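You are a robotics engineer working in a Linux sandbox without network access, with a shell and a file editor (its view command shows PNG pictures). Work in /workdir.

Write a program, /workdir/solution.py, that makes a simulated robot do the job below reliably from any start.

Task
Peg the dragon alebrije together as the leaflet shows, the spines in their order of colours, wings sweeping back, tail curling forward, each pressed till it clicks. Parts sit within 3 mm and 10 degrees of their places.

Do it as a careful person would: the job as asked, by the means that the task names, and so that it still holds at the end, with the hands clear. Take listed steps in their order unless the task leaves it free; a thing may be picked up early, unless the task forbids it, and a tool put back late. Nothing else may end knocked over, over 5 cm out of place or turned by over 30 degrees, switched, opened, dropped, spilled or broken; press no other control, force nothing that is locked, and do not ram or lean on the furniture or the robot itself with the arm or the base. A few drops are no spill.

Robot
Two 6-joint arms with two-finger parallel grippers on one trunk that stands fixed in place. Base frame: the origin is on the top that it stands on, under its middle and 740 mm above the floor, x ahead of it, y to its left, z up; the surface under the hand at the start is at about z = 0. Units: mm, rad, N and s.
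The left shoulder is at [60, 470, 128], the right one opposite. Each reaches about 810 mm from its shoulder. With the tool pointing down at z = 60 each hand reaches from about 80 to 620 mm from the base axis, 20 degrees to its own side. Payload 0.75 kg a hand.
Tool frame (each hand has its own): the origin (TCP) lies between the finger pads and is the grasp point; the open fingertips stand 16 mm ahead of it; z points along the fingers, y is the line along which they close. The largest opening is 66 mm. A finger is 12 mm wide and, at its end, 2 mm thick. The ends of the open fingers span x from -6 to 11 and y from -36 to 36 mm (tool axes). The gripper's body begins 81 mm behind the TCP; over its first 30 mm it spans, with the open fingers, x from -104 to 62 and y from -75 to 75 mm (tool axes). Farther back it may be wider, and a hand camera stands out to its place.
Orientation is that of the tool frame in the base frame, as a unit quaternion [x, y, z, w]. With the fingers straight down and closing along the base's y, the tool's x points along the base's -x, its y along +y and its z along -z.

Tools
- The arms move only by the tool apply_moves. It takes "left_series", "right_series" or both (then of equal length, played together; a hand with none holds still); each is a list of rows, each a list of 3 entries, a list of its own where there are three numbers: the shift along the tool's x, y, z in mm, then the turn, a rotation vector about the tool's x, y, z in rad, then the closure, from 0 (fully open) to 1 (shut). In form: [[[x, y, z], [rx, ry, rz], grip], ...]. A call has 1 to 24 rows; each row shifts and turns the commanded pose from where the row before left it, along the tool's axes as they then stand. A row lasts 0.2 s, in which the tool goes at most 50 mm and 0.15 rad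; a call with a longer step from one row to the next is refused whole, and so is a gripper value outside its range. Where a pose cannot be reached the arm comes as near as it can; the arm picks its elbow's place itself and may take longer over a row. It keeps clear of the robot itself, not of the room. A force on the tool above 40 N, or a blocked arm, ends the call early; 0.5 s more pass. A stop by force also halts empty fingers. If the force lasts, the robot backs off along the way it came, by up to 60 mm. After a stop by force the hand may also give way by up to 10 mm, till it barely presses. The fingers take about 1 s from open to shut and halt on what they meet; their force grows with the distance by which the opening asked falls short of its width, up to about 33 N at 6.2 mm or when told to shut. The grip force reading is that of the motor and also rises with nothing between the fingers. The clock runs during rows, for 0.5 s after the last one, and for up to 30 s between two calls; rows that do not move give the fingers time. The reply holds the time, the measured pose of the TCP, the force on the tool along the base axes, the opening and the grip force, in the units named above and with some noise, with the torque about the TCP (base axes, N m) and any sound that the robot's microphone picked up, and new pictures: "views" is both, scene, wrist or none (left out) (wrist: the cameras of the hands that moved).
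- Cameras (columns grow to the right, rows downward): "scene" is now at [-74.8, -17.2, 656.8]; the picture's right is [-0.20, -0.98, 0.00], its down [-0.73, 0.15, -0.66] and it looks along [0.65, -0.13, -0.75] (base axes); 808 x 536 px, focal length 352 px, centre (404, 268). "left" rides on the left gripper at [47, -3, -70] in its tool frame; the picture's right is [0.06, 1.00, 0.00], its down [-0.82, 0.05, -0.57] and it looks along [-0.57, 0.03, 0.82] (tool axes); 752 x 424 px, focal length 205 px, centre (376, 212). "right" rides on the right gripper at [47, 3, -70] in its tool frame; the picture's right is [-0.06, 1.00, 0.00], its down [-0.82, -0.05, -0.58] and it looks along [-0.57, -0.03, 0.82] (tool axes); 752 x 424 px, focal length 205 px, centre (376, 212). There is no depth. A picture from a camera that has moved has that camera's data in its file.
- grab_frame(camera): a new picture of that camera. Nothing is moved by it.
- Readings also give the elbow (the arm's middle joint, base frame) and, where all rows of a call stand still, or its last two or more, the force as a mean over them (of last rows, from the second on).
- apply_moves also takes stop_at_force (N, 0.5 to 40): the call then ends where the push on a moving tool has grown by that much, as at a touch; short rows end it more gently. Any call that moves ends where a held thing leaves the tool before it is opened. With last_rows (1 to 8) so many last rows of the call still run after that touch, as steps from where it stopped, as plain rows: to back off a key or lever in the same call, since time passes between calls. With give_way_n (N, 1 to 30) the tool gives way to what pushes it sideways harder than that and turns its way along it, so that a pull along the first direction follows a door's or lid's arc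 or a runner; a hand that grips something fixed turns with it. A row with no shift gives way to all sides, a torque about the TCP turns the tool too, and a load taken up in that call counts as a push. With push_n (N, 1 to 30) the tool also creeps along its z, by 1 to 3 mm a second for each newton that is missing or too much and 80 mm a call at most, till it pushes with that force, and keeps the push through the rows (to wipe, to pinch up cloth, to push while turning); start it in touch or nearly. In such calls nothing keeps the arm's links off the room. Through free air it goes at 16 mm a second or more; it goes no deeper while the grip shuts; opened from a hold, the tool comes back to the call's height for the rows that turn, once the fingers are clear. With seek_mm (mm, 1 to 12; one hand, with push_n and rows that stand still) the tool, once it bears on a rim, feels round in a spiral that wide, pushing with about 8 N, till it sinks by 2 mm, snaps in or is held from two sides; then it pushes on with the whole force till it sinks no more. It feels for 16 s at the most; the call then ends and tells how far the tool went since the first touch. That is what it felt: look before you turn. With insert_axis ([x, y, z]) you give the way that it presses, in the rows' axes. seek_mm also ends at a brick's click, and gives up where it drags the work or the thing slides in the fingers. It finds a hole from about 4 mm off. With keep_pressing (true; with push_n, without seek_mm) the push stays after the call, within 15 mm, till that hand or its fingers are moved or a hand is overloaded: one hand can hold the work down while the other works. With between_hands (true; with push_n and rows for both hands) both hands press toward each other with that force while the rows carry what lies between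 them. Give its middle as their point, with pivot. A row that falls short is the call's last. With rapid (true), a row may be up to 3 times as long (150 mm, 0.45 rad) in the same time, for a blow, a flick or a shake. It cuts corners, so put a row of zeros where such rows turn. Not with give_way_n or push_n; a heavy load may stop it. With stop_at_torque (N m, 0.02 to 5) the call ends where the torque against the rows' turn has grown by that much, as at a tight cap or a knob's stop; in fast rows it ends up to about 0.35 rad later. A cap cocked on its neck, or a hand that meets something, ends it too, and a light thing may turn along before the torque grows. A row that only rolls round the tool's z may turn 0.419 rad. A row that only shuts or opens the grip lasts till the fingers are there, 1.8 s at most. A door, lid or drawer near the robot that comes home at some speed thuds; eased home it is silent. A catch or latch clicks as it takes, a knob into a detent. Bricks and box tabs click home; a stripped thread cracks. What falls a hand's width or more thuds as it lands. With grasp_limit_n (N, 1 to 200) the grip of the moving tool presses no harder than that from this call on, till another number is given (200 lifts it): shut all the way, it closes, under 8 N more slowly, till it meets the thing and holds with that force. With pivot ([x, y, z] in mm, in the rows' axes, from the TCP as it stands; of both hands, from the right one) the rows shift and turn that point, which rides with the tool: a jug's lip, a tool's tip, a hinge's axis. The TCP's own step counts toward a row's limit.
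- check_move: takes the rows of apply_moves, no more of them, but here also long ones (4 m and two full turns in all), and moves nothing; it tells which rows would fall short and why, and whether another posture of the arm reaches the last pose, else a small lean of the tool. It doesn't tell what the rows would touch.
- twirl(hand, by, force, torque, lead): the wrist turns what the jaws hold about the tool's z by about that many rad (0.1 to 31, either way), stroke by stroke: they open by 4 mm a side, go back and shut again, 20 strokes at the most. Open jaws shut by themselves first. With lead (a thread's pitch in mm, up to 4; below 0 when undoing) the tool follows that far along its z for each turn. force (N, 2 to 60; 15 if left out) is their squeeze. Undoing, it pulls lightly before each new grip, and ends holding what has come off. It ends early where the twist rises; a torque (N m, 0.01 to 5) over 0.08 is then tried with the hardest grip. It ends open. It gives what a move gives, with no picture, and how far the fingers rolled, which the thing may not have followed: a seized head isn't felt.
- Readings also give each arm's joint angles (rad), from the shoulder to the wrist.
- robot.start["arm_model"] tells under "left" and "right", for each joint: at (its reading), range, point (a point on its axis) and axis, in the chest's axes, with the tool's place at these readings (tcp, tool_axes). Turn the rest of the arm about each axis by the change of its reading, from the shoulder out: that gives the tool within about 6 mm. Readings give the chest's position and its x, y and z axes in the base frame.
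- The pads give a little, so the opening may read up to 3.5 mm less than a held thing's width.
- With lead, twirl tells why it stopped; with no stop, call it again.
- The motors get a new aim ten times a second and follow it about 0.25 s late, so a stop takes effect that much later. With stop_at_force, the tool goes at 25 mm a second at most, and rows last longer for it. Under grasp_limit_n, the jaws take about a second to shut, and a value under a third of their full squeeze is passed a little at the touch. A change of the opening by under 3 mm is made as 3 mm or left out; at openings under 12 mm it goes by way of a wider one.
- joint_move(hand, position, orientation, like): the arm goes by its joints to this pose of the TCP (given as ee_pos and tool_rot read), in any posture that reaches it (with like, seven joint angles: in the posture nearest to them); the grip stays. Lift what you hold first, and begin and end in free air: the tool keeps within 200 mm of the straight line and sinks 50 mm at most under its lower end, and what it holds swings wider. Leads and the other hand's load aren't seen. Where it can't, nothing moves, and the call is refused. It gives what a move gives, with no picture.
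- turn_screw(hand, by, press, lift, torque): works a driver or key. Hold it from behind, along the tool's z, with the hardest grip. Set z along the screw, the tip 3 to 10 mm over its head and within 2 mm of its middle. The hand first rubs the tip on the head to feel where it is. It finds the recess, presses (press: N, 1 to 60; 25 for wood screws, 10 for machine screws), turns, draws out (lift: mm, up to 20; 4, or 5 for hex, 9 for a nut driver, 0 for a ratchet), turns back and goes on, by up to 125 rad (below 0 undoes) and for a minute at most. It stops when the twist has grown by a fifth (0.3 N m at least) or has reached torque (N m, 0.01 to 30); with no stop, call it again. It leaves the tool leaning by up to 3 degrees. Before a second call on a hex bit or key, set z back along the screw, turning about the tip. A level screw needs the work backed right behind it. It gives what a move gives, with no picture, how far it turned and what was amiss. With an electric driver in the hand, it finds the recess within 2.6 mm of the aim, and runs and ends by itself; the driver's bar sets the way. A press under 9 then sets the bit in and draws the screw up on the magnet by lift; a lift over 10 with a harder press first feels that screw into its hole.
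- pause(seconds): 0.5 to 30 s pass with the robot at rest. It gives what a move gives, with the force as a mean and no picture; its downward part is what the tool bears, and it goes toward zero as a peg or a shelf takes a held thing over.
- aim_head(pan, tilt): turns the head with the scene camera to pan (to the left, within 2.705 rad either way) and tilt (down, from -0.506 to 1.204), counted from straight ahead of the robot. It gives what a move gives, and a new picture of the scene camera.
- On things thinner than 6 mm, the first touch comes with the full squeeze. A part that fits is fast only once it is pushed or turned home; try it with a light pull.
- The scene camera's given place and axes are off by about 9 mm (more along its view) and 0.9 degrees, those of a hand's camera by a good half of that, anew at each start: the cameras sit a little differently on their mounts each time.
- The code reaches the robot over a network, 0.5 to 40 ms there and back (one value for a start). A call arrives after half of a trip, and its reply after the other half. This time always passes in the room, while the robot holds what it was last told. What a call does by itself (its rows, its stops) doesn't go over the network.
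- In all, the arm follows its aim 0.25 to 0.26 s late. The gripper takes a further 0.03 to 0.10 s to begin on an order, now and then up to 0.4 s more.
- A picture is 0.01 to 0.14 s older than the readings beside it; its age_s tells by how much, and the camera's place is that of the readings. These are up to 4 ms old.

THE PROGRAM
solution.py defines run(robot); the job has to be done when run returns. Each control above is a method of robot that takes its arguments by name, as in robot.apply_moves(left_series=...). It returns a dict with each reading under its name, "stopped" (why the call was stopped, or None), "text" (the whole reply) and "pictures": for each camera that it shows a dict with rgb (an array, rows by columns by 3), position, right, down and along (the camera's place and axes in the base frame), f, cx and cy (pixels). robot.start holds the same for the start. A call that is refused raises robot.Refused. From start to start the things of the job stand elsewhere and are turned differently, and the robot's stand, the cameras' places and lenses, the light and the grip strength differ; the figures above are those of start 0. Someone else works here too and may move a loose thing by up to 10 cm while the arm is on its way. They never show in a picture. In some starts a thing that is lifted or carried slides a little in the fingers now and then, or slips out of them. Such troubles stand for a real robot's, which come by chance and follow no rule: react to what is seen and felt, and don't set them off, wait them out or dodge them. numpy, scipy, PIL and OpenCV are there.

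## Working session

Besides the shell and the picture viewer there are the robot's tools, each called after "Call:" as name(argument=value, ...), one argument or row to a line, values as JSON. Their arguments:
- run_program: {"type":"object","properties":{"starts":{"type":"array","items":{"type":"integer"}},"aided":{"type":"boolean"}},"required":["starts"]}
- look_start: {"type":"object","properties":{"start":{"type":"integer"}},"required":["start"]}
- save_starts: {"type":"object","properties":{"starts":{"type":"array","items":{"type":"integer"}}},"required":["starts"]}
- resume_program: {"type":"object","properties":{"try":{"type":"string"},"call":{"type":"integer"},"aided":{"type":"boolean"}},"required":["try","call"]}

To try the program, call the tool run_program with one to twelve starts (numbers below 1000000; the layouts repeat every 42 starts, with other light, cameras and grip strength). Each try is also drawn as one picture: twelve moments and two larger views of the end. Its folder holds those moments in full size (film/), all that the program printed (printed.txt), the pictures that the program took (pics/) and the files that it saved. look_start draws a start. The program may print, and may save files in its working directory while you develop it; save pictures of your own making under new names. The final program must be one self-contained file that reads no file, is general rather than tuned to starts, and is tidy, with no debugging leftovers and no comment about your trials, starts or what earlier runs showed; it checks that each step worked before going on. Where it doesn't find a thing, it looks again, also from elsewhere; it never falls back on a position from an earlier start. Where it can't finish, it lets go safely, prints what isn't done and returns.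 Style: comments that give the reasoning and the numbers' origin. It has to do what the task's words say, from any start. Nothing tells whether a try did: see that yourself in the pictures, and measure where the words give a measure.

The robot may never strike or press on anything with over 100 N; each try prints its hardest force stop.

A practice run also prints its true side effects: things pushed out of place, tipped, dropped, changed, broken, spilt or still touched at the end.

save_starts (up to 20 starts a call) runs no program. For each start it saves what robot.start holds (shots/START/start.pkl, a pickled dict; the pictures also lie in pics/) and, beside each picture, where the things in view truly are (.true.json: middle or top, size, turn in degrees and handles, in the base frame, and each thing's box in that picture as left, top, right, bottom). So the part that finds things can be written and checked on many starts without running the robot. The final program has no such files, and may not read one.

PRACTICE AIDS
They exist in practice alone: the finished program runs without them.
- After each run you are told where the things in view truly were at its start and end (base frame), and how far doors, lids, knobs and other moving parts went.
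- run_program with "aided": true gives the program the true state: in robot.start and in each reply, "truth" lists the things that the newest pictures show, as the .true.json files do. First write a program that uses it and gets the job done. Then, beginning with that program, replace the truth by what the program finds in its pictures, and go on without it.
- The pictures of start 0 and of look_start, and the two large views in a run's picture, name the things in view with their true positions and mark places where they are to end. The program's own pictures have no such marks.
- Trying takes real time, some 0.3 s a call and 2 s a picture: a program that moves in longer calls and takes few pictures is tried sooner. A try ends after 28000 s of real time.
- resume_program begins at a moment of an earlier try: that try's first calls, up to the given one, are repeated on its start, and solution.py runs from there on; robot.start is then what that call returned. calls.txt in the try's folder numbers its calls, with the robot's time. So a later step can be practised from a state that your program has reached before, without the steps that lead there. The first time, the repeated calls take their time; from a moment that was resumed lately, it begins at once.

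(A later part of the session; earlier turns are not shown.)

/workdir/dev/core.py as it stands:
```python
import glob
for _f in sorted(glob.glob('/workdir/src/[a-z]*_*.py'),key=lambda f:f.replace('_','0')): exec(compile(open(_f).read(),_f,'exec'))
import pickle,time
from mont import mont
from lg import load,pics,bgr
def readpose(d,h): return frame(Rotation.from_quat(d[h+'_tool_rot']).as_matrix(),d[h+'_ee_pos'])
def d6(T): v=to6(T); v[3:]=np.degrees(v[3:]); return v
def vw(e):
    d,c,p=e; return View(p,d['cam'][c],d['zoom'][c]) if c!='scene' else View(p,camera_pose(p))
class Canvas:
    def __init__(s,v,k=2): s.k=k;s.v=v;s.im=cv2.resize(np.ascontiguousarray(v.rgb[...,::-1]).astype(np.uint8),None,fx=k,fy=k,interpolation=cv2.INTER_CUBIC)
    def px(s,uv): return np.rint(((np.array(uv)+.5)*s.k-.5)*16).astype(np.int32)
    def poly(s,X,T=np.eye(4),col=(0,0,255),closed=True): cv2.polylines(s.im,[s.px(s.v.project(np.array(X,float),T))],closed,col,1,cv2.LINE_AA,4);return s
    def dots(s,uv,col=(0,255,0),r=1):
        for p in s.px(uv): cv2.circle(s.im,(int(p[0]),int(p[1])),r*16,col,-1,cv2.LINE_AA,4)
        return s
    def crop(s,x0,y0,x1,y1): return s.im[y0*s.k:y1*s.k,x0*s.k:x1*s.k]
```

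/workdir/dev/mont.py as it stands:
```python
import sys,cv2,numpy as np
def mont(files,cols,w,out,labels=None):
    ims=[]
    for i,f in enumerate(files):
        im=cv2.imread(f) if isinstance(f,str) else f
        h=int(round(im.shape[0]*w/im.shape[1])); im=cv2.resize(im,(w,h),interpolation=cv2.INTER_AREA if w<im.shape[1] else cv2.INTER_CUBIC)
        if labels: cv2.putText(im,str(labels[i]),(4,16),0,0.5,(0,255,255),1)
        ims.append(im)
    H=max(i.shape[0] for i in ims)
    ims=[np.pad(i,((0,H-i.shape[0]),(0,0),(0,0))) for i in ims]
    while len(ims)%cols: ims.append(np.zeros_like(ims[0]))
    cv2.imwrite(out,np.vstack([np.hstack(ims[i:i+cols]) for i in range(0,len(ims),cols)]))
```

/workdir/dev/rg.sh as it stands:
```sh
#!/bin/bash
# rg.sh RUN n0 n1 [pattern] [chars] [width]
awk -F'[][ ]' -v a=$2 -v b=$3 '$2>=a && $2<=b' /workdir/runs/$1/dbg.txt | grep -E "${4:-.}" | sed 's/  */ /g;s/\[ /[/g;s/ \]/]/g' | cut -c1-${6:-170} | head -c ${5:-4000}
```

```bash
cd /workdir && bash dev/rg.sh 090_start1047 715 790 '.' 7000 200; cd dev; cat lg.py | head -60; cat t1.py
```

```text
[716 1040] PIC 35 right
[716 1040] right right board innov [0. -0.02 -0.17 0.03 0.03 0.] True -> [380.78 -328.29 -69.07]
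[720 1044] hover [[1.0, 0.0, -0.8], [-0.5, -0.2, -0.1]] [-0.46 -0.11 -0.04]
[721 1045] PIC 36 right
[721 1045] closed 5.9 [-0.25 -0.63 3.62] [-0.12 0.07 1.62 0.14 0.33 -0.11]
[721 1045] INJECT ('swing', 25, 5)
[725 1051] PIC 37 right
[725 1051] after 5.9 [('orange wing', [363.0, -292.0, 56.0], -70.0, 3), ('orange wing', [198.0, -67.0, 125.0], 140.0, 0)]
[729 1054] PIC 38 right
[729 1054] held 0.65 [0. 0.] [0. -0. 0.] 5.9
[729 1054] TROUBLE the wing has shifted in the fingers
[729 1054] ===== wing hand
[729 1054] travel right [284.32 -471.51 298.42] room 143 0
[731 1060] PIC 39 scene
[731 1060] rough dragon 0.82 [224.89 -48.92] 137.7405872230023
[731 1060] rough left board 0.88 [300.73 253.64] -125.21113838776195
[731 1060] rough right board 0.8 [380.78 -328.29] -69.06500826153045
[731 1060] survey dragon [5.62 -0.61 0. 0. 0. -3.44]
[731 1060] survey left board [6.54 4.61 0. 0. 0. 0.]
[731 1060] survey right board [0. 0. 0. 0. 0. 0.]
[732 1061] PIC 40 right
[732 1061] room wing 87
[732 1061] travel right [260.66 -48.39 211.55] room 65 0
[733 1066] PIC 41 right
[733 1066] held 0.54 [13.5 10.89] [-6.89 -12.98 10.89] 5.9
[733 1066] right dragon innov [0.47 -0.15 -0.1 0.07 0.08 -0.15] True -> [228.54 -52.29 141.04]
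[735 1069] PIC 42 right
[735 1069] held 0.53 [13.5 10.89] [-6.89 -12.98 10.89] 5.9
[735 1069] right dragon innov [-0.08 -0.11 0.37 0.05 0.04 -0.08] True -> [228.63 -52.2 141.01]
[739 1073] hover [[0.0, 1.1, 3.8], [-0.1, -0.4, -0.5]] [0.52 0.05 0.03]
[743 1076] PECK wing (0, 0) 3 [-4.48 3.31 2.4 3.7 3.9 5.48 3.7 8.2 4.]
[744 1078] press 8 5.6 [2.24 2.47 9.32] 5.9
[745 1080] press 13 6.5 [1.93 2.37 14.92] 5.9
[746 1081] press 18 13.9 [-0.16 2.21 15.81] 5.9
[747 1083] press 24 15.1 [-0.35 1.25 25.57] 6.2
[753 1090] travel right [257.96 -45.31 213.44] room 64 0
[755 1097] PIC 43 right
[755 1097] right dragon innov [-1.39 2.2 0. -0.04 -0. -0.37] True -> [228.29 -54.77 140.64]
[758 1101] hover [[-0.2, -0.0, 0.1]] [-0.07 0.1 0.04]
[759 1102] press 8 20.6 [7.09 14.18 3.22] 0.0
[763 1106] TROUBLE the wing has not clicked
[763 1106] ===== wing slot
[763 1106] travel right [284.32 -471.54 298.41] room 68 0
[765 1110] PIC 44 scene
[765 1110] rough dragon 0.83 [224.29 -50.77] 137.19168946687097
[765 1110] rough left board 0.89 [300.73 253.64] -125.21113780693663
[765 1110] rough right board 0.81 [380.81 -328.26] -69.06421080146644
[765 1110] survey dragon [5.63 -0.55 0. 0. 0. -3.44]
[765 1110] survey left board [6.54 4.61 0. 0. 0. 0.]
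[765 1110] survey right board [0. 0. 0. 0. 0. 0.]
[766 1113] travel right [257.66 -48.06 213.43] room 66 0
[767 1117] PIC 45 right
[767 1117] right dragon innov [0.3 0.02 0.11 -0.02 -0.06 -0.05] True -> [228.15 -54.73 140.59]
[772 1122] hover [[1.0, -0.1, 0.5], [-0.0, 0.1, -0.8]] [0.11 -0.08 -0.11]
[773 1124] press 8 20.6 [6.81 13.47 3.29] 0.0
[777 1127] TROUBLE the wing has not clicked
[777 1127] ===== wing slot
[777 1127] travel right [284.31 -471.53 298.42] room 68 0
[779 1132] PIC 46 scene
[779 1132] rough dragon 0.83 [224.15 -50.73] 137.14331284125834
[779 1132] rough left board 0.89 [300.73 253.65] -125.21116875665669
[779 1132] rough right board 0.79 [380.81 -328.26] -69.06396783066242
[779 1132] survey dragon [5.63 -0.55 0. 0. 0. -3.44]
[779 1132] survey left board [6.54 4.61 0. 0. 0. 0.]
[779 1132] survey right board [0. 0. 0. 0. 0. 0.]
[779 1132] fallen None 0.0 [20 -760 10]
[779 1132] travel right [323.85 -353.52 252.37] room 190 0
[780 1134] PIC 47 right
[780 1134] fallen right board 0.0 [20 -760 10]
[780 1134] travel right [195.24 -105.9 253.21] room 66 0
[781 1137] PIC 48 right
[781 1137] fallen dragon 0.0 [20 -760 10]
[782 1139] travel right [257.53 -48.03 213.44] room 63 0
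[783 1143] PIC 49 right
[783 1143] right dragon innov [0.25 -0.16 0.07 -0.03 -0.06 0.01] True -> [228.13 -54.6 140.6]
[786 1146] hover [[-0.6, 0.2, 1.3]] [0.11 -0.08 0.15]
[787 1148] press 8 20.1 [7.14 14.13 3.44] 0.0
import pickle,numpy as np,cv2,glob
from mont import mont
np.set_printoptions(precision=2,suppress=True,linewidth=200)
def load(r): return pickle.load(open(glob.glob(f'/workdir/runs/{r}*/log.pkl')[0],'rb'))
class Pic(dict):
    def __getitem__(s,k):
        v=dict.__getitem__(s,k)
        return cv2.imdecode(v,1) if k=='rgb' and v.ndim<3 else v
def pics(L): return [(d,c,Pic(p)) for d in L for c,p in d['pictures'].items()]
def bgr(p): return np.ascontiguousarray(p['rgb'][:,:,::-1])
from core import *
import sys
L=pickle.load(open(f'/workdir/runs/{sys.argv[1]}/log.pkl','rb'));a,b=int(sys.argv[2]),int(sys.argv[3]);arm=sys.argv[4];pat=sys.argv[5].split(',')
for d in L:
    if a<=d['n']<=b:
        T=d['tool'][arm];print(d['n'],d['call'][:5],T[:3,3].round(1),round(np.degrees(yaw_of(T))),np.round(d[arm+'_force'],0),d[arm+'_grip_width'],d['kw'].get('push_n',''),'|',[(t['name'][:9],np.round(t['centre'],1).tolist(),t['yaw'],t['tilt']) for t in d.get('truth') or [] if any(p in t['name'] for p in pat)])
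```

View /workdir/runs/090_start1047/film.png

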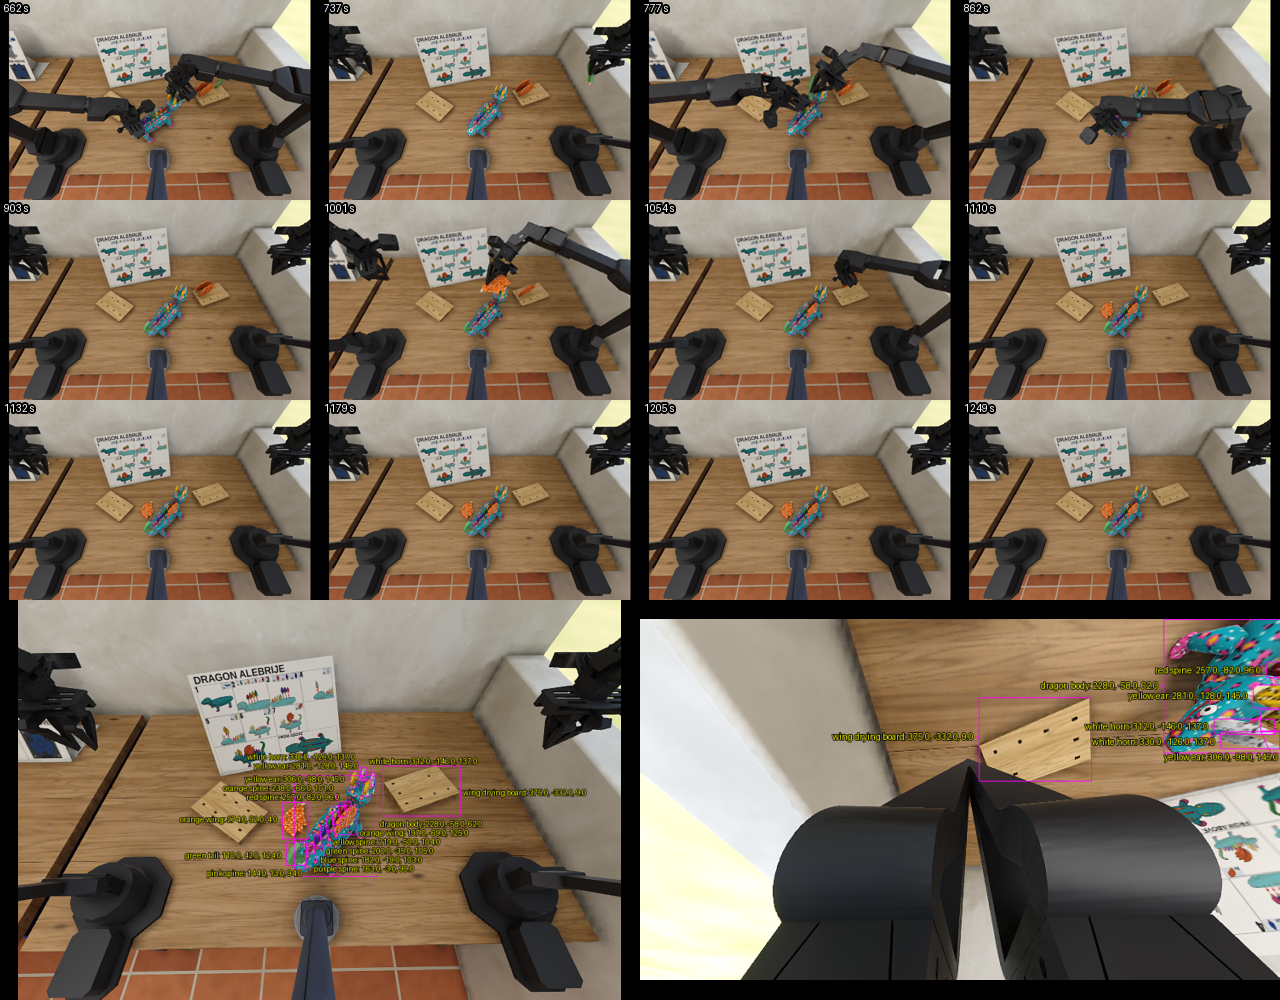

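```bash
cd /workdir/dev && cat core.py | head -50; cat dbg.py | head -90; ls
```

```text
import glob
for _f in sorted(glob.glob('/workdir/src/[a-z]*_*.py'),key=lambda f:f.replace('_','0')): exec(compile(open(_f).read(),_f,'exec'))
import pickle,time
from mont import mont
from lg import load,pics,bgr
def readpose(d,h): return frame(Rotation.from_quat(d[h+'_tool_rot']).as_matrix(),d[h+'_ee_pos'])
def d6(T): v=to6(T); v[3:]=np.degrees(v[3:]); return v
def vw(e):
    d,c,p=e; return View(p,d['cam'][c],d['zoom'][c]) if c!='scene' else View(p,camera_pose(p))
class Canvas:
    def __init__(s,v,k=2): s.k=k;s.v=v;s.im=cv2.resize(np.ascontiguousarray(v.rgb[...,::-1]).astype(np.uint8),None,fx=k,fy=k,interpolation=cv2.INTER_CUBIC)
    def px(s,uv): return np.rint(((np.array(uv)+.5)*s.k-.5)*16).astype(np.int32)
    def poly(s,X,T=np.eye(4),col=(0,0,255),closed=True): cv2.polylines(s.im,[s.px(s.v.project(np.array(X,float),T))],closed,col,1,cv2.LINE_AA,4);return s
    def dots(s,uv,col=(0,255,0),r=1):
        for p in s.px(uv): cv2.circle(s.im,(int(p[0]),int(p[1])),r*16,col,-1,cv2.LINE_AA,4)
        return s
    def crop(s,x0,y0,x1,y1): return s.im[y0*s.k:y1*s.k,x0*s.k:x1*s.k]

# ---- development aids (not in the final file) ----
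import pickle as _pk, traceback as _tb
np.set_printoptions(precision=2,suppress=True,linewidth=220)
_LOG=[];_TXT=open('dbg.txt','w');_ST={'t':0,'n':0}
def dbg(*a): print(f"[{_ST['n']} {_ST['t']:.0f}]",*a,file=_TXT,flush=True)
def d6(T): v=to6(T); v[3:]=np.degrees(v[3:]); return v
_call=Rig.call
def _logged(self,name,**kw):
    rep=_call(self,name,**kw);_ST['t']=rep.get('time',_ST['t']);_ST['n']+=name not in('grab_frame','check_move')
    d={k:v for k,v in rep.items() if k!='pictures'};d.update(call=name,n=_ST['n'],kw={k:v for k,v in kw.items() if 'series' not in k})
    d['pictures']={c:{**p,'rgb':cv2.imencode('.png',np.asarray(p['rgb']))[1]} for c,p in rep.get('pictures',{}).items()}
    d['cam']={a.name:a.camera() for a in self.arms};d['tool']={a.name:a.tool() for a in self.arms};d['zoom']={a.name:a.zoom for a in self.arms};d['state']=self.state.copy();d['cmd0']={a.name:a.command.copy() for a in self.arms};d['rows']={k:v for k,v in kw.items() if 'series' in k}
    _LOG.append(d)
    extra=[l for l in rep['text'].split('\n') if not l.startswith(('time','left_','right_','left j','right j','chest','head','taken','stops so far','hardest','left joints','right joints'))]
    if extra or rep.get('stopped'): dbg('REPLY',rep.get('stopped'),extra)
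    if d['pictures']: dbg('PIC',sum(len(e['pictures']) for e in _LOG)-1,*d['pictures'])
    _ST['rig']=self
    return rep
Rig.call=_logged
_run=run
def run(robot):
    try: _run(robot)
    except Exception: dbg(_tb.format_exc()); print(_tb.format_exc()[-600:])
    finally: _pk.dump(_LOG,open('log.pkl','wb'))
def snapshot(job,tag):
    r=job.rig.robot;job.rig.robot=None
    d={'job':{k:v for k,v in job.__dict__.items() if k not in('rig','left','right','parts','paint','overview','prepare','holder')}|{'holding':job.holder is not None},'rig':{k:v for k,v in job.rig.__dict__.items() if k not in('left','right','arms','robot')},
       'arms':[{k:v for k,v in a.__dict__.items() if k!='rig'} for a in job.rig.arms],'parts':[{k:v for k,v in p.__dict__.items() if k in('state','socket','arm')}|{'hold':p.hold and p.hold.__dict__} for p in job.parts]}
    job.rig.robot=r;_pk.dump(d,open(f'snap_{tag}.pkl','wb'))
    if job.paint is not None and not _ST.get('paint'): _pk.dump(job.paint.__dict__,open('paint.pkl','wb'));_ST['paint']=1
def restore(robot,folder,n):
    import glob;folder=(glob.glob(f'/workdir/runs/{folder}') or glob.glob(f'/workdir/runs/{folder}*'))[0]
    d=_pk.load(open(f'{folder}/snap_{n}.pkl','rb'));st=robot.start
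    class R0: start={**st,'pictures':_pk.load(open('/workdir/shots/0/start.pkl','rb'))['pictures']}
    job=Job(R0);job.rig.robot=robot;job.__dict__.update(d['job']);job.rig.__dict__.update(d['rig'])
    for a,x in zip(job.rig.arms,d['arms']): a.__dict__.update(x)
    for a,x in zip(job.parts,d['parts']):
        a.__dict__.update(x)
        if a.hold: h=Hold.__new__(Hold);h.__dict__.update(a.hold);a.hold=h
    job.holder=job.__dict__.get("holder") or (job.left if job.__dict__.get("holding") else None)
    job.paint=Paint();job.paint.__dict__.update(_pk.load(open(f'{folder}/paint.pkl','rb')));_ST['n']=n
    return job
_mount=Job.mount
def _m(self,part):
    snapshot(self,_ST['n']);return _mount(self,part)
Job.mount=_m

def truth_off(part,T):
    """error of the estimated box centre in the part's axes (est - true), and tilts"""
    r=np.r_[part.rim,[[0,0,-PEG]]];c=carry(T,(r.min(0)+r.max(0))/2)
    for d in _LOG[::-1][:8]:
        ts=[t for t in d.get('truth') or [] if part.name in t['name'] and 'board' not in t['name'] and np.linalg.norm(t['centre']-c)<60]
        if ts:
            t=min(ts,key=lambda t:np.linalg.norm(t['centre']-c))
            return f"c{c.round()} off{((c-t['centre'])@T[:3,:3]).round(1)} tilt {np.degrees(np.arccos(T[2,2])):.0f}/{t['tilt']} yaw {np.degrees(yaw_of(T)):.0f}/{t['yaw']}"
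    return f'c{c.round()} no truth'
bf.py
bf1.py
bf2.py
bi.py
ck.py
ck2.py
ck3.py
col1.py
core.py
dbg.py
ds.py
e1.py
e10.py
e11.py
e12.py
e13.py
e2.py
e20.py
e21.py
e3.py
e4.py
e5.py
e6.py
e7.py
e8.py
e9.py
e_common.py
ev.py
f1.py
f2.py
f3.py
fc.py
final.sh
fing1.py
fitshape.py
g1.py
h1.py
h10.py
h2.py
h3.py
h4.py
h5.py
h6.py
h7.py
h8.py
h9.py
held.py
hf.py
hf2.py
hf3.py
hs.py
hs2.py
hs3.py
hyst.py
inj.py
inn.py
iz.py
kin1.py
kin2.py
lag1.py
lag2.py
lag3.py
lag4.py
lb.py
lg.py
mk.sh
mont.py
ob1.py
ob2.py
ob3.py
ob4.py
ob5.py
pk.py
pl.sh
pl1.py
pl2.py
pr1.py
pt1.py
q1.py
r1.py
r2.py
r3.py
r4.py
r5.py
r6.py
r7.py
r8.py
rb1.py
rd1.py
rd2.py
rd3.py
rect.py
rel.py
rg.sh
sfm1.py
sfm2.py
sfm3.py
sh.py
sh2.py
show.sh
sl.py
st1.py
sv1.py
sw.py
sweep.py
t1.py
t2.py
tab.py
tb.py
td.py
tp.py
tp2.py
tr.py
x1.py
x2.py
x3.py
x4.py
x_base.py
```

```bash
cd /workdir && cat src/a_geom.py src/b2_survey.py; sed -n 1,140p src/b_vision.py
```

```text
"""Pegs the dragon alebrije together in the leaflet's order: seven spines, horns, ears, tail, wings.

The head camera finds the dragon, the two drying boards and the leaflet. The arms' readings are
millimetres and degrees off, so every hand picture also feeds a filter that learns these errors.
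Each part is drawn from its board, set into its slot by sight and feel, and pressed until the
microphone hears its click. Where a slot is out of reach, the dragon is first slid nearer.
"""
import cv2
import numpy as np
from scipy import ndimage
from scipy.optimize import linear_sum_assignment, minimize
from scipy.spatial.transform import Rotation

# ---------------------------------------------------------------------------
# Frames: 4 x 4 matrices, in mm and rad.
# ---------------------------------------------------------------------------


def frame(axes=np.eye(3), origin=(0, 0, 0)):
    T = np.eye(4)
    T[:3, :3], T[:3, 3] = axes, origin
    return T


def shift(x=0.0, y=0.0, z=0.0):
    return frame(origin=(x, y, z))


def turn(x=0.0, y=0.0, z=0.0):
    return frame(Rotation.from_rotvec([x, y, z]).as_matrix())


def from6(v):
    return shift(*v[:3]) @ turn(*v[3:6])


def to6(T):
    return np.r_[T[:3, 3], Rotation.from_matrix(T[:3, :3]).as_rotvec()]


def inv(T):
    return frame(T[:3, :3].T, -T[:3, :3].T @ T[:3, 3])


def carry(T, points):
    return np.asarray(points, float) @ T[:3, :3].T + T[:3, 3]


def on_table(x, y, yaw):
    """Pose of a thing that stands on the table; for arrays, a stack of poses."""
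    T = np.tile(np.eye(4), np.shape(yaw) + (1, 1))
    T[..., 0, 0] = T[..., 1, 1] = np.cos(yaw)
    T[..., 1, 0], T[..., 0, 1], T[..., 0, 3], T[..., 1, 3] = np.sin(yaw), -np.sin(yaw), x, y
    return T


def yaw_of(T):
    return np.arctan2(T[1, 0], T[0, 0])


def wrap(angle):
    return (angle + np.pi) % (2 * np.pi) - np.pi


def jacobian(function, x, step=1e-4):
    base = function(x)
    return base, np.array([function(x + step * e) - base for e in np.eye(len(x))]).T / step


DOWN = frame(np.diag([-1.0, 1.0, -1.0]))  # fingers down, hand camera on the -x side

# ---------------------------------------------------------------------------
# Finding things anywhere on the table, to about 2 cm
# ---------------------------------------------------------------------------

OAK = np.array([150.0, 117.0, 78.0])  # the top's colour in plain light
HUES = {"red": 356, "orange": 21, "yellow": 45, "green": 118, "blue": 226, "purple": 280, "pink": 333}


def lattice(xs, ys):
    return np.stack(np.meshgrid(xs, ys), -1).reshape(-1, 2).astype(float)


def ramp(value, low, high):
    return np.clip((value - low) / (high - low), 0, 1)


class Cues:
    """Maps of a picture, each from 0 to 1, with the colour cast taken out by way of the table top."""

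    def __init__(self, view):
        uv = view.project(np.pad(lattice(range(100, 520, 6), range(-520, 520, 6)), ((0, 0), (0, 1))))
        top = view.sample(uv)[view.holds(uv)]
        like_oak = (top[:, 0] > 1.1 * top[:, 1]) & (top[:, 1] > 1.15 * top[:, 2]) & (top[:, 2] > 0.35 * top[:, 0])
        rgb = view.rgb * np.float32(OAK / (np.median(top[like_oak], 0) if like_oak.sum() > 50 else OAK))
        self.hue, self.saturation, value = cv2.split(cv2.cvtColor(rgb / 255, cv2.COLOR_RGB2HSV))
        self.lit = lit = ramp(value, 0.22, 0.32)  # the arms are darker than that
        # Wood has a hue of 33 degrees and a saturation under 0.62.
        needed = np.where(self.hue_off(36) < 26, 0.68, 0.33)
        self.paint = lit * ramp(self.saturation - needed, -0.06, 0.06)
        self.teal = self.paint * ramp(self.hue_off(184), 30, 18)
        self.paper = ramp(value, 0.45, 0.55) * ramp(self.saturation, 0.25, 0.17)
        self.wood = lit * (1 - self.paint) * ramp(self.saturation, 0.25, 0.33)
        pale = ramp(cv2.GaussianBlur(yellowness(rgb), (0, 0), 0.8) - yellowness(OAK), 0.008, 0.035)
        self.board = self.wood * pale + 0.5 * (1 - self.wood)  # what is not wood may hide either

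    def hue_off(self, hue):
        return np.abs((self.hue - hue + 180) % 360 - 180)


def search(view, layers, around, within, swing, cell=4.0, plane=np.eye(4)):
    """Best place for a flat template, so many mm and rad from a pose, and its rating.

    Each layer is (cue map, height, points, weight): the mean of the cue at these points counts so much.
    """
    radius = int(max(np.linalg.norm(points, axis=1).max() for _, _, points, _ in layers) / cell) + 1
    steps = cell * np.arange(-int(within / cell) - radius, int(within / cell) + radius + 1)
    x, y = np.meshgrid(around[0, 3] + steps, around[1, 3] + steps)
    maps = []
    for cue, height, _, _ in layers:
        uv = view.project(np.stack([x, y, np.full_like(x, height)], -1), plane)
        maps.append(view.sample(uv, cv2.GaussianBlur(np.float32(cue), (0, 0), 0.8)) * view.holds(uv))
    best = -np.inf, None
    for yaw in yaw_of(around) + np.arange(-swing, swing, 0.06):
        rating = 0
        for image, (_, _, points, weight) in zip(maps, layers):
            kernel = np.zeros((2 * radius + 1, 2 * radius + 1), np.float32)
            columns, rows = (np.rint(points @ turn(z=yaw)[:2, :2].T / cell).astype(int) + radius).T
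            np.add.at(kernel, (rows, columns), weight / len(points))
            rating = rating + cv2.matchTemplate(image, kernel, cv2.TM_CCORR)
        i, j = np.unravel_index(np.argmax(rating), rating.shape)
        if rating[i, j] > best[0]:
            best = rating[i, j], on_table(x[0, j + radius], y[i + radius, 0], wrap(yaw))
    return best


def dragon_template(cues):
    points = lattice(range(-184, 185, 4), range(-72, 73, 4))
    x, y = points.T
    beyond = np.hypot(np.maximum(np.abs(y) - np.interp(x, *SECTIONS[:, :2].T), 0), np.maximum(np.abs(x) - 158, 0))
    head, inside, outside = x < -63, beyond == 0, (beyond > 10) & (beyond < 26)
    # Teal is the ground; the dots and the mounted parts are other paint close to it. The slots have cream rings.
    teal, paint = (cv2.morphologyEx(np.float32(cue), cv2.MORPH_CLOSE, np.ones((7, 7))) for cue in (cues.teal, cues.paint))
    patches = cv2.morphologyEx(np.float32(cues.teal), cv2.MORPH_OPEN, np.ones((2, 2)))
    skin, cream = np.minimum(paint, cv2.dilate(patches, np.ones((15, 15)))), ramp(cues.saturation, 0.4, 0.25) * teal
    return [(skin, 100, points[head & inside], 0.35), (skin, 65, points[~head & inside], 0.65),
            (skin, 100, points[head & outside], -0.25), (skin, 65, points[~head & outside], -0.35),
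            (cream, 120, SLOTS[7:11, :2], 0.15), (cream, 86, SLOTS[:7, :2], 0.15)]


def board_template(cues, standing):
    """The pale top and the paint of the parts that still stand on it, given as points of the board's frame."""
    points = lattice(range(-124, 125, 4), range(-84, 85, 4))
    beyond = np.maximum(np.abs(points[:, 0]) - 100, np.abs(points[:, 1]) - 60)
    layers = [(cues.board, 12, points[beyond < -2], 1.0), (cues.board, 12, points[beyond > 6], -1.0)]
    for height in np.unique(standing[:, 2]):
        level = standing[standing[:, 2] == height, :2]
        layers.append((cues.paint * (1 - cues.teal), height, level, 0.4 * len(level) / len(standing)))
    return layers


def leaflet_template(cues):
    """The sheet's foot, 420 mm long; the frame lies on its middle, with y away from the robot."""
    beside = np.r_[lattice(range(-250, -221, 4), range(0, 40, 4)), lattice(range(222, 251, 4), range(0, 40, 4))]
    return [(cues.wood, 20, lattice(range(-204, 205, 4), range(-4, 30, 4)), -0.6),
            (cues.paper, 20, lattice(range(-204, 205, 4), range(-4, 30, 4)), 0.6),
            (cues.paper, 0, lattice(range(-204, 205, 4), range(-30, -4, 4)), -0.6), (cues.paper, 0, beside, -0.4)]


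# ---------------------------------------------------------------------------
# Pictures
# ---------------------------------------------------------------------------


class View:
    """A picture with the pinhole camera that took it (x right, y down, z ahead)."""

    def __init__(self, picture, pose, zoom=1.0):
        self.rgb = np.asarray(picture["rgb"], np.float32)[..., :3]
        self.pose = pose
        self.f = picture["f"] * zoom
        self.centre = np.array([picture["cx"], picture["cy"]]) - 0.5  # to pixel indices

    def project(self, points, T=np.eye(4)):
        p = carry(inv(self.pose) @ T, points)
        return self.f * p[..., :2] / np.maximum(p[..., 2:], 1.0) + self.centre

    def holds(self, uv, margin=2):
        size = np.array(self.rgb.shape[1::-1])
        return np.all((uv >= margin) & (uv < size - 1 - margin), axis=-1)

    def sample(self, uv, image=None):
        flat = np.asarray(uv, np.float32).reshape(-1, uv.shape[-2], 2)
        image = self.rgb if image is None else image
        out = cv2.remap(image, flat, None, cv2.INTER_LINEAR, borderMode=cv2.BORDER_REPLICATE)
        return out.reshape(uv.shape[:-1] + image.shape[2:])


def camera_pose(picture):
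    axes = np.array([picture["right"], picture["down"], picture["along"]], float).T
    return frame(Rotation.from_matrix(axes).as_matrix(), picture["position"])


def fit_pose(view, T, spread, points, uv, normals=None, noise=0.3, start=None):
    """Pose that brings model points onto their pixels, or onto the edges through them.

    T with its spread (6 standard deviations, in its own axes) is what is expected. Returns the
    pose, each point's miss in px, and the picture's evidence: a 7 x 8 matrix E such that
    |E @ (change of pose, relative change of focal length, 1)| is the misfit in standard deviations.
    """
    def miss(pose, zoom=0.0):
        d = (view.project(points, pose) - view.centre) * (1 + zoom) + view.centre - uv
        return d if normals is None else np.sum(d * normals, axis=1, keepdims=True)

    pose = T if start is None else start
    prior = np.diag(1 / np.asarray(spread, float) ** 2)
    noise *= max(1.0, len(points) / 40) ** 0.5  # close neighbours share their errors
    for scale in (4, 2.5, 1.5, 1, 0.7, 0.7, None):  # a Cauchy weight (px) that narrows as the fit closes in
        r, J = jacobian(lambda v: miss(pose @ from6(v), v[6]).ravel(), np.zeros(7))
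        size = np.linalg.norm(r.reshape(len(points), -1), axis=1)
        weight = np.repeat(1 / (noise * np.hypot(1, size / (scale or 0.7))), len(r) // len(points))
        r, J = weight * r, weight[:, None] * J
        if scale is None:
            return pose, size, np.linalg.qr(np.vstack([np.c_[J, r], np.zeros((8, 8))]), mode="r")[:7]
        J = J[:, :6]
        pose = pose @ from6(-np.linalg.solve(J.T @ J + prior, J.T @ r + prior @ to6(inv(T) @ pose)))


def trace_edge(view, T, a, b, inside, reach, strength):
    """Follow the straight model edge a-b in the picture, at most reach px from its expected place.

    strength(inner colours, outer colours) rates a step from 0 to 1. The line with the best sum
    wins, so wood grain and parts standing in front of the edge do not mislead. Returns the
    model points, their pixels, the edge's normals and the mean rating along the line.
    """
    points = np.linspace(a, b, 60)
    uv = view.project(points, T)
    keep = view.holds(uv, 4) & (carry(inv(view.pose) @ T, points)[:, 2] > 15)
    length = np.linalg.norm(uv[keep][-1] - uv[keep][0]) if keep.sum() > 5 else 0
    if length < 6:
        return np.zeros((0, 3)), np.zeros((0, 2)), np.zeros((0, 2)), 0.0
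    stride = max(1, int(2 * keep.sum() / length))
    points, uv = points[keep][::stride], uv[keep][::stride]
    along = (uv[-1] - uv[0]) / np.linalg.norm(uv[-1] - uv[0])
    normal = np.array([-along[1], along[0]])
    normal *= np.sign(normal @ (uv[0] - view.project(np.array(inside, float), T)))
    steps = np.arange(-2 * int(reach) - 8, 2 * int(reach) + 9)  # half pixels
    colours = view.sample(uv[:, None] + 0.5 * steps[:, None] * normal)
    smooth = ndimage.uniform_filter1d(colours, 3, axis=1)
    rating = strength(smooth[:, :-8], smooth[:, 8:])[:, 4:-4]
    rating = rating * (0.8 + 0.2 * np.tanh(np.abs(smooth[:, 7:-9] - smooth[:, 9:-7]).sum(2) / 60))
    share = (uv - uv[0]) @ along / ((uv[-1] - uv[0]) @ along)
    ends = np.arange(rating.shape[1])
    pairs = np.array([(i, j) for i in ends for j in ends if abs(i - j) <= 4 + 0.25 * length])
    lines = np.rint(pairs[:, :1] * (1 - share) + pairs[:, 1:] * share).astype(int)
    rows = np.arange(len(uv))
    line = lines[np.argmax(rating[rows, lines].sum(1))]
    # The step lies where the colour is half way from the inner to the outer one.
    window = colours[rows[:, None], line[:, None] + 8 + np.arange(-5, 6)]
    inner, outer = window[:, :2].mean(1), window[:, -2:].mean(1)
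    span = outer - inner
    mix = np.einsum("nkc,nc->nk", window - inner[:, None], span) / (np.sum(span ** 2, 1)[:, None] + 1e-6)
    offset = 0.5 * (steps[line + 8] + np.sum(0.5 - np.clip(mix[:, 1:-1], 0, 1), axis=1))
    good = rating[rows, line] > 0.35
    return (points[good], (uv + offset[:, None] * normal)[good], np.tile(normal, (good.sum(), 1)),
            rating[rows, line].mean())


def brightness_step(inner, outer):
    return np.log((inner.sum(-1) + 20) / (outer.sum(-1) + 20))


# Outline of a finger in the tool frame, y counted outward from its gripping face: the tip's
# two inner corners, the end of the far edge, the tip's outer corner, the end of the outer edge.
# Triangulated from hand pictures; it agrees with the stated 12 mm width and 2 mm tip.
FINGER = np.array([[7.1, 0, 15.8], [-2.6, 0, 16], [-11.8, 0, -40], [7.1, 1.7, 15.8], [14, 7.9, -10]])
FINGER_EDGES = ((3, 4, 0.06, 0.9), (0, 1, 0.2, 0.8), (1, 2, 0.05, 0.85))


def finger_edges(opening):
    for side in (-1, 1):
        corners = (FINGER + [0, opening / 2 - 0.5, 0]) * [1, side, 1]
        for i, j, first, last in FINGER_EDGES:
            a, d = corners[i], corners[j] - corners[i]
            yield a + first * d, a + last * d, corners.mean(0)


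def darker_inside(inner, outer):
    return np.clip(-brightness_step(inner, outer) / 0.6, 0, 1) * (inner.max(-1) < 110)


def rate_fingers(view, T, edges, shifts, width):
    """For each shift of the tool pose T, how much darker it is so many px inside the edges than outside."""
    soft, rating = cv2.GaussianBlur(view.rgb, (0, 0), 0.375 * width), 0
    for a, b, inside in edges:
        p, q, c = view.project(np.array([a, b, inside]), T)
        normal = np.array([p[1] - q[1], q[0] - p[0]]) / np.linalg.norm(q - p)
        normal *= width * np.sign(normal @ (p - c))
        uv = view.project(np.linspace(a, b, 5) + shifts[:, None], T)
        rating += darker_inside(view.sample(uv - normal, soft), view.sample(uv + normal, soft)).mean(1)
    return rating


def other_hand(view, T, opening):
    """Pose of the other hand, expected at T, from the V that its near finger shows. The hands disagree by some 5 mm."""
    half = (FINGER[[4, 3]] + [0, opening / 2, 0]) * [1, np.sign(carry(inv(T), view.pose[:3, 3])[1]), 1]
    corners = np.r_[half, [4.5, 0, 0] + half[::-1] * [-1, 1, 1]]
    edges = [(0.9 * a + 0.1 * b, 0.1 * a + 0.9 * b, corners.mean(0)) for a, b in zip(corners, corners[1:])]
    shifts = np.insert(lattice(*[np.arange(-10, 10.1, 0.5)] * 2), 1, 0, axis=1)
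```

```bash
cd /workdir && sed -n 140,391p src/b_vision.py; cat dev/fc.py | head -30
```

```text
    shifts = np.insert(lattice(*[np.arange(-10, 10.1, 0.5)] * 2), 1, 0, axis=1)
    rating = rate_fingers(view, T, edges, shifts, 1.5)
    dbg('  finger', rating.max(), shifts[rating > rating.max() - 0.2].mean(0), shifts[rating > rating.max() - 0.2].std(0))
    return T @ shift(*shifts[rating > rating.max() - 0.2].mean(0)) if rating.max() > 1.8 else T


def find_fingers(shots):
    """Pose of the fingers in the tool frame that the camera data name, from (view, opening) pairs.

    The camera's stated place is off by up to about a centimetre, far more than a slot forgives.
    """
    axis = np.arange(-21, 21.1, 1.5)
    tries = np.stack(np.meshgrid(axis, axis, axis), -1).reshape(-1, 3)
    # Several backgrounds are needed, since a dark one hides the fingers.
    rating = sum(rate_fingers(view, np.eye(4), finger_edges(opening), tries, 4) for view, opening in shots)
    T = shift(*tries[np.argmax(rating)])
    for reach in (8, 3):
        found = [trace_edge(v, T, a, b, c, reach, darker_inside) for v, w in shots for a, b, c in finger_edges(w)]
        found = [f if f[3] > 0.55 else (f[0][:0], f[1][:0], f[2][:0], 0) for f in found]
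        clear = np.array([f[3] > 0 for f in found]).reshape(len(shots), -1)
        if not clear.any(0).all():  # each of the six edges has to show in some picture
            return None
        points, uv, normals = (np.concatenate([f[k] for f in found]) for k in range(3))
        T, miss, _ = fit_pose(shots[-1][0], np.eye(4), [6, 6, 6, 0.004, 0.004, 0.004], points, uv, normals, 0.4, T)
    return T if np.mean(miss < 1) > 0.7 else None


# ---------------------------------------------------------------------------
# The drying boards
# ---------------------------------------------------------------------------

BOARD = np.array([[-100, -60, 18], [100, -60, 18], [100, 60, 18], [-100, 60, 18]], float)


def yellowness(rgb):
    """About 0.045 higher on the pale boards than on the oak top, whatever the light and shade."""
    return np.log(rgb + 8) @ np.array([-0.62, 1.0, -0.38], np.float32)


def wooden(rgb):
    """Whether colours are those of wood, as against the black fingers, the paint and the wall."""
    red, green, blue = np.moveaxis(rgb, -1, 0)
    return (red > np.maximum(green, 60)) & (green > 1.1 * blue) & (blue > 0.35 * red)


def find_holes(view, surround):
    """Centres of small black blobs in a plain ring; surround is a map that is light on that ring."""
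    grey, colourful = view.rgb.mean(2), np.ptp(view.rgb, axis=2)
    light = cv2.dilate(cv2.GaussianBlur(surround, (0, 0), 0.8), np.ones((15, 15), np.uint8))
    dark = (grey < 0.5 * light) & (colourful < 0.3 * light) & (light > 70)
    _, labels, boxes, _ = cv2.connectedComponentsWithStats(dark.astype(np.uint8), connectivity=4)
    square, centres = np.ones((3, 3), np.uint8), []
    for label, (x, y, w, h, area) in enumerate(boxes):
        if label == 0 or not 8 <= area <= 1500 or not view.holds(np.array([[x, y], [x + w, y + h]]), 4).all():
            continue
        box = np.s_[y - 4:y + h + 4, x - 4:x + w + 4]
        blob = (labels[box] == label).astype(np.uint8)
        grown = cv2.dilate(blob, square)
        ring = cv2.dilate(grown, square) > grown
        level = np.median(light[box][blob > 0])
        if np.mean(surround[box][ring] > 0.68 * level) < 0.8 or np.percentile(grey[box][blob > 0], 25) > 0.35 * level:
            continue
        rim, black = np.median(grey[box][ring]), np.percentile(grey[box][blob > 0], 40)
        weight = np.maximum(np.clip((rim - grey[box]) / (rim - black), 0, 1) * grown, cv2.erode(blob, square))
        centres.append(np.array(ndimage.center_of_mass(weight))[::-1] + [x - 4, y - 4])
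    return np.array(centres).reshape(-1, 2)


def fit_board(view, T, spread, reach, sockets):
    """Pose of a board from the four edges of its top and its empty sockets, or None where too little is seen."""
    holes = find_holes(view, view.rgb.mean(2))
    inner = np.stack(np.meshgrid(np.linspace(-85, 85, 12), np.linspace(-48, 48, 8), [18]), -1).reshape(-1, 3)
    pose = T
    for reach in (reach, max(3, reach / 3), 3):
        uv = view.project(inner, pose)
        top = view.sample(uv)
        top = top[view.holds(uv) & wooden(top)]  # fingers and parts may hide most of it
        if len(top) < 8:
            return None
        wood, level = np.median(yellowness(top)), np.median(top.sum(1))
        eye = carry(inv(pose), view.pose[:3, 3])
        found = []
        for a, b in zip(BOARD, np.roll(BOARD, -1, axis=0)):
            side_shows = (eye - a)[:2] @ (a + b)[:2] > 4 * np.linalg.norm((a + b)[:2])

            def strength(inner, outer):
                lighter = np.clip(brightness_step(inner, outer) / 0.2, -0.5, 1)
                paler = np.clip((yellowness(inner) - yellowness(outer)) / 0.035, -0.5, 1)
                # Where the side shows, its lower edge makes a second step, but from a darker tone.
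                tone = inner.sum(2) / (inner.sum(2).max(1, keepdims=True) + 1)
                rating = lighter * tone if side_shows else 0.6 * paler + 0.4 * lighter
                limit = np.where(inner[..., 0] > 240, 0.09, 0.035)  # overexposure shifts the colour
                plain = (np.abs(yellowness(inner) - wood) < limit) & (np.abs(yellowness(outer) - wood) < 0.11)
                return rating * plain * (brightness_step(inner, outer) < 1.3) * (inner.sum(2) > 0.4 * level)

            found.append(trace_edge(view, pose, a, b, (0, 0, 18), reach, strength))
        found = [f for f in found if f[3] > 0.15 and len(f[0]) > 6]
        for socket in sockets:  # each counts as much as a short edge, in both directions
            distance = np.linalg.norm(holes - view.project(np.array([*socket, 18.0]), pose), axis=1)
            if np.any(distance < reach):
                found.append((np.tile([*socket, 18.0], (16, 1)), np.tile(holes[distance.argmin()], (16, 1)),
                              np.tile(np.eye(2), (8, 1))))
        if len(found) < 2:
            return None
        points, uv, normals = (np.concatenate([f[k] for f in found]) for k in range(3))
        pose, miss, evidence = fit_pose(view, T, spread, points, uv, normals, 0.4, pose)
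    close = points[miss < 1]
    long_edges, ends = np.sum(np.abs(close[:, 1]) > 59.9), np.sum(np.abs(close[:, 0]) > 99.9)
    on_sockets = len(close) - long_edges - ends
    enough = long_edges + on_sockets / 2 > 15 and ends + on_sockets > 8 and long_edges + ends > 15
    return (pose, evidence) if enough and len(close) > 0.7 * len(points) else None


def stands_out(view, T):
    """How much paler the wood is just inside a board's outline at pose T than just outside it."""
    points = lattice(range(-112, 113, 2), range(-72, 73, 2))
    beyond = np.maximum(np.abs(points[:, 0]) - 100, np.abs(points[:, 1]) - 60)
    uv = view.project(np.c_[points, np.full(len(points), 18)], T)
    colours = view.sample(uv)
    wood = view.holds(uv) & wooden(colours)
    inside, outside = (yellowness(colours[wood & band]) for band in ((beyond < -3) & (beyond > -12), beyond > 3))
    return np.median(inside) - np.median(outside) if min(len(inside), len(outside)) > 30 else 0.0


# ---------------------------------------------------------------------------
# The dragon's body: origin on the table under its middle, x toward the tail.
# All figures are triangulated from hand pictures and scaled to its 321 x 124 mm.
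# ---------------------------------------------------------------------------

SLOTS = np.array([[-38 + 24.5 * k, 0, z] for k, z in enumerate([84.6, 87.2, 87.8, 87.7, 86.8, 85.0, 82.4])]
                 + [[-122, -13.5, 118.9], [-122, 13.5, 118.9], [-86, -20, 122.4], [-86, 20, 122.4],
                    [140, 0, 77.7], [-13.5, -29, 83.7], [-13.5, 29, 83.7]])
# Cross sections: x, half width, height of the ridge. The neck lies between -69 and -58.
SECTIONS = np.array([
    [-160, 12, 104.3], [-143, 21, 111.7], [-122, 29, 119.6], [-90, 33, 124.2], [-76, 32, 122.8],
    [-69, 28, 120.9], [-58, 24, 81.8], [-38, 34, 85.0], [-12, 41, 87.5], [25, 43.5, 88.0],
    [60, 41, 86.9], [90, 36, 84.6], [120, 29, 81.0], [145, 20, 76.9], [158, 13, 72.7]])


def upper_side(x, y):
    """Points of the dragon's upper side, and whether they lie on its well-measured middle part."""
    width, ridge = (np.interp(x, SECTIONS[:, 0], SECTIONS[:, k]) for k in (1, 2))
    u = np.minimum(np.abs(y) / width, 1)
    z = ridge - width * (np.where(x < -63, 0.05, 0.11) * u ** 2 + 0.3 * u ** 6)
    return np.stack([x, y, z], -1), (u < 0.86) & (np.abs(x) < 157) & ((x < -70) | (x > -56))


def fit_slots(view, T, spread):
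    """Pose of the bare dragon from the pattern of its slots, or None."""
    seen = find_holes(view, view.rgb.min(2))  # the slots have cream rings
    if len(seen) < 8:
        return None

    def pair(uv, limit):
        distance = np.linalg.norm(uv[:, None] - seen, axis=2)
        near = distance.min(1) < limit
        return near, seen[distance.argmin(1)[near]]

    tries = [T @ on_table(x, y, a) for x in range(-32, 33, 4) for y in range(-32, 33, 4)
             for a in np.radians(range(-12, 13, 3))]
    uv = np.array([view.project(SLOTS, t) for t in tries])
    rating = np.exp(-(np.linalg.norm(uv[:, :, None] - seen, axis=3).min(2) / 7) ** 2).sum(1)
    best = None
    for index in np.argsort(-rating)[:8]:
        pose = tries[index]
        for limit in (11, 7, 4):
            near, pixels = pair(view.project(SLOTS, pose), limit)
            if near.sum() < 6:
                break
            pose, miss, evidence = fit_pose(view, T, spread, SLOTS[near], pixels, None, 0.15, pose)
        else:
            count = np.sum(miss < 1)
            if count >= 9 and (best is None or count > best[0]):
                best = count, pose, evidence
    return best and best[1:]


class Paint:
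    """The dragon's painted pattern as seen from above, learnt while its slots are still empty.

    Later pictures show few free slots; the pattern still gives the whole pose.
    """
    CELL = 0.7  # mm, about what a pixel of a hand camera covers at work

    def __init__(self):
        self.points, self.valid = upper_side(*self.grid(0))
        self.colour = np.zeros(self.points.shape, np.float32)
        self.weight = np.zeros(self.valid.shape, np.float32)

    def grid(self, border):
        return np.meshgrid(self.CELL * np.arange(-230 - border, 231 + border),
                           self.CELL * np.arange(-60 - border, 61 + border))

    def learn(self, view, T):
        uv = view.project(self.points, T)
        ray = carry(inv(T), view.pose[:3, 3]) - self.points
        steep = np.clip(ray[..., 2] / np.linalg.norm(ray, axis=2), 0, 1)
        black = cv2.morphologyEx((view.rgb.max(2) < 85).astype(np.uint8), cv2.MORPH_OPEN, np.ones((5, 5)))
        _, labels, boxes, _ = cv2.connectedComponentsWithStats(black)
        fingers = cv2.dilate(black * (boxes[labels, 4] > 2000).astype(np.uint8), np.ones((9, 9)))
        weight = view.holds(uv) * (view.sample(uv, fingers) == 0) * steep ** 10 * (steep > 0.6)
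        self.colour += view.sample(uv) * weight[..., None]
        self.weight += weight

    def match(self, view, T, reach):
        """Patches of the pattern, and the pixels where they show within reach mm of pose T."""
        half, border = 10, int(reach / self.CELL) + 1
        pattern = self.colour / (self.weight[..., None] + 1e-9)
        x, y = self.grid(border)
        # The step down at the neck would tear the picture apart, so head and back are unrolled separately.
        unrolled = []
        for low, high in ((-157, -70), (-56, 157)):
            surface = upper_side(np.clip(x, low, high), y)[0]
            surface[..., 0] = x
            uv = view.project(surface, T)
            unrolled.append((uv, view.sample(uv), view.holds(uv, 14)))
        usable = ndimage.uniform_filter((self.valid & (self.weight > 1e-3)).astype(float), 2 * half + 1) > 0.9
        points, pixels = [], []
        for i in range(half, usable.shape[0] - half, 9):
            for j in range(half, usable.shape[1] - half, 9):
                uv, image, shown = unrolled[int(self.points[i, j, 0] > -63)]
                patch = pattern[i - half:i + half + 1, j - half:j + half + 1]
                if not usable[i, j] or not shown[i + border, j + border] or patch.std((0, 1)).max() < 25:
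                    continue
                size = half + 2 * border + 1
                score = cv2.matchTemplate(image[i - half:i + size, j - half:j + size], patch, cv2.TM_CCOEFF_NORMED)
                r, c = np.unravel_index(np.argmax(score), score.shape)
                if score[r, c] < 0.8 or not (0 < r < 2 * border and 0 < c < 2 * border):
                    continue
                peak = [k + 0.5 * (s[0] - s[2]) / (s[0] - 2 * s[1] + s[2] - 1e-9)
                        for k, s in ((i + r, score[r - 1:r + 2, c]), (j + c, score[r, c - 1:c + 2]))]
                points.append(self.points[i, j])
                pixels.append([ndimage.map_coordinates(uv[..., k], np.array(peak)[:, None], order=1)[0] for k in (0, 1)])
        return np.array(points).reshape(-1, 3), np.array(pixels).reshape(-1, 2)

    def fit(self, view, T, spread, reach):
        pose = T
        for reach in (reach, 4, 2):
            points, pixels = self.match(view, pose, reach)
            if len(points) < 10:
                return None
            if reach > 4:  # start from the shift that most patches agree on
                moved = pixels - view.project(points, pose)
                agree = np.linalg.norm(moved[:, None] - moved, axis=2) < 0.5 * reach
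                chosen = agree[np.argmax(agree.sum(1))]
                points, pixels = points[chosen], pixels[chosen]
            pose, miss, evidence = fit_pose(view, T, spread, points, pixels, None, 0.4, pose)
        # The rings along the back all look alike, so only patches off that row vouch for the place.
        telling = (np.abs(points[:, 1]) > 11) | (np.abs(points[:, 0] - 36) > 88)
        return (pose, evidence) if np.mean(miss < 1.2) > 0.6 and np.sum(miss[telling] < 1.2) > 10 else None


from pl1 import *
for s in range(42):
    j=setup(s);o=[]
    for b in('left board','right board'):
        B=j.rig.place(b);ps=j.on_board(b)
        v=np.array([[foot_clearance(j.arm_for(p),p.standing(B)@g,p.opening) for g in (p.grasps[0],p.grasps[-1])] for p in ps])
        if v.min()<14: o.append(f"{b[0]}: "+' '.join(f'{a:.0f}/{c:.0f}' for a,c in v))
    if o: print(s,*o)
```

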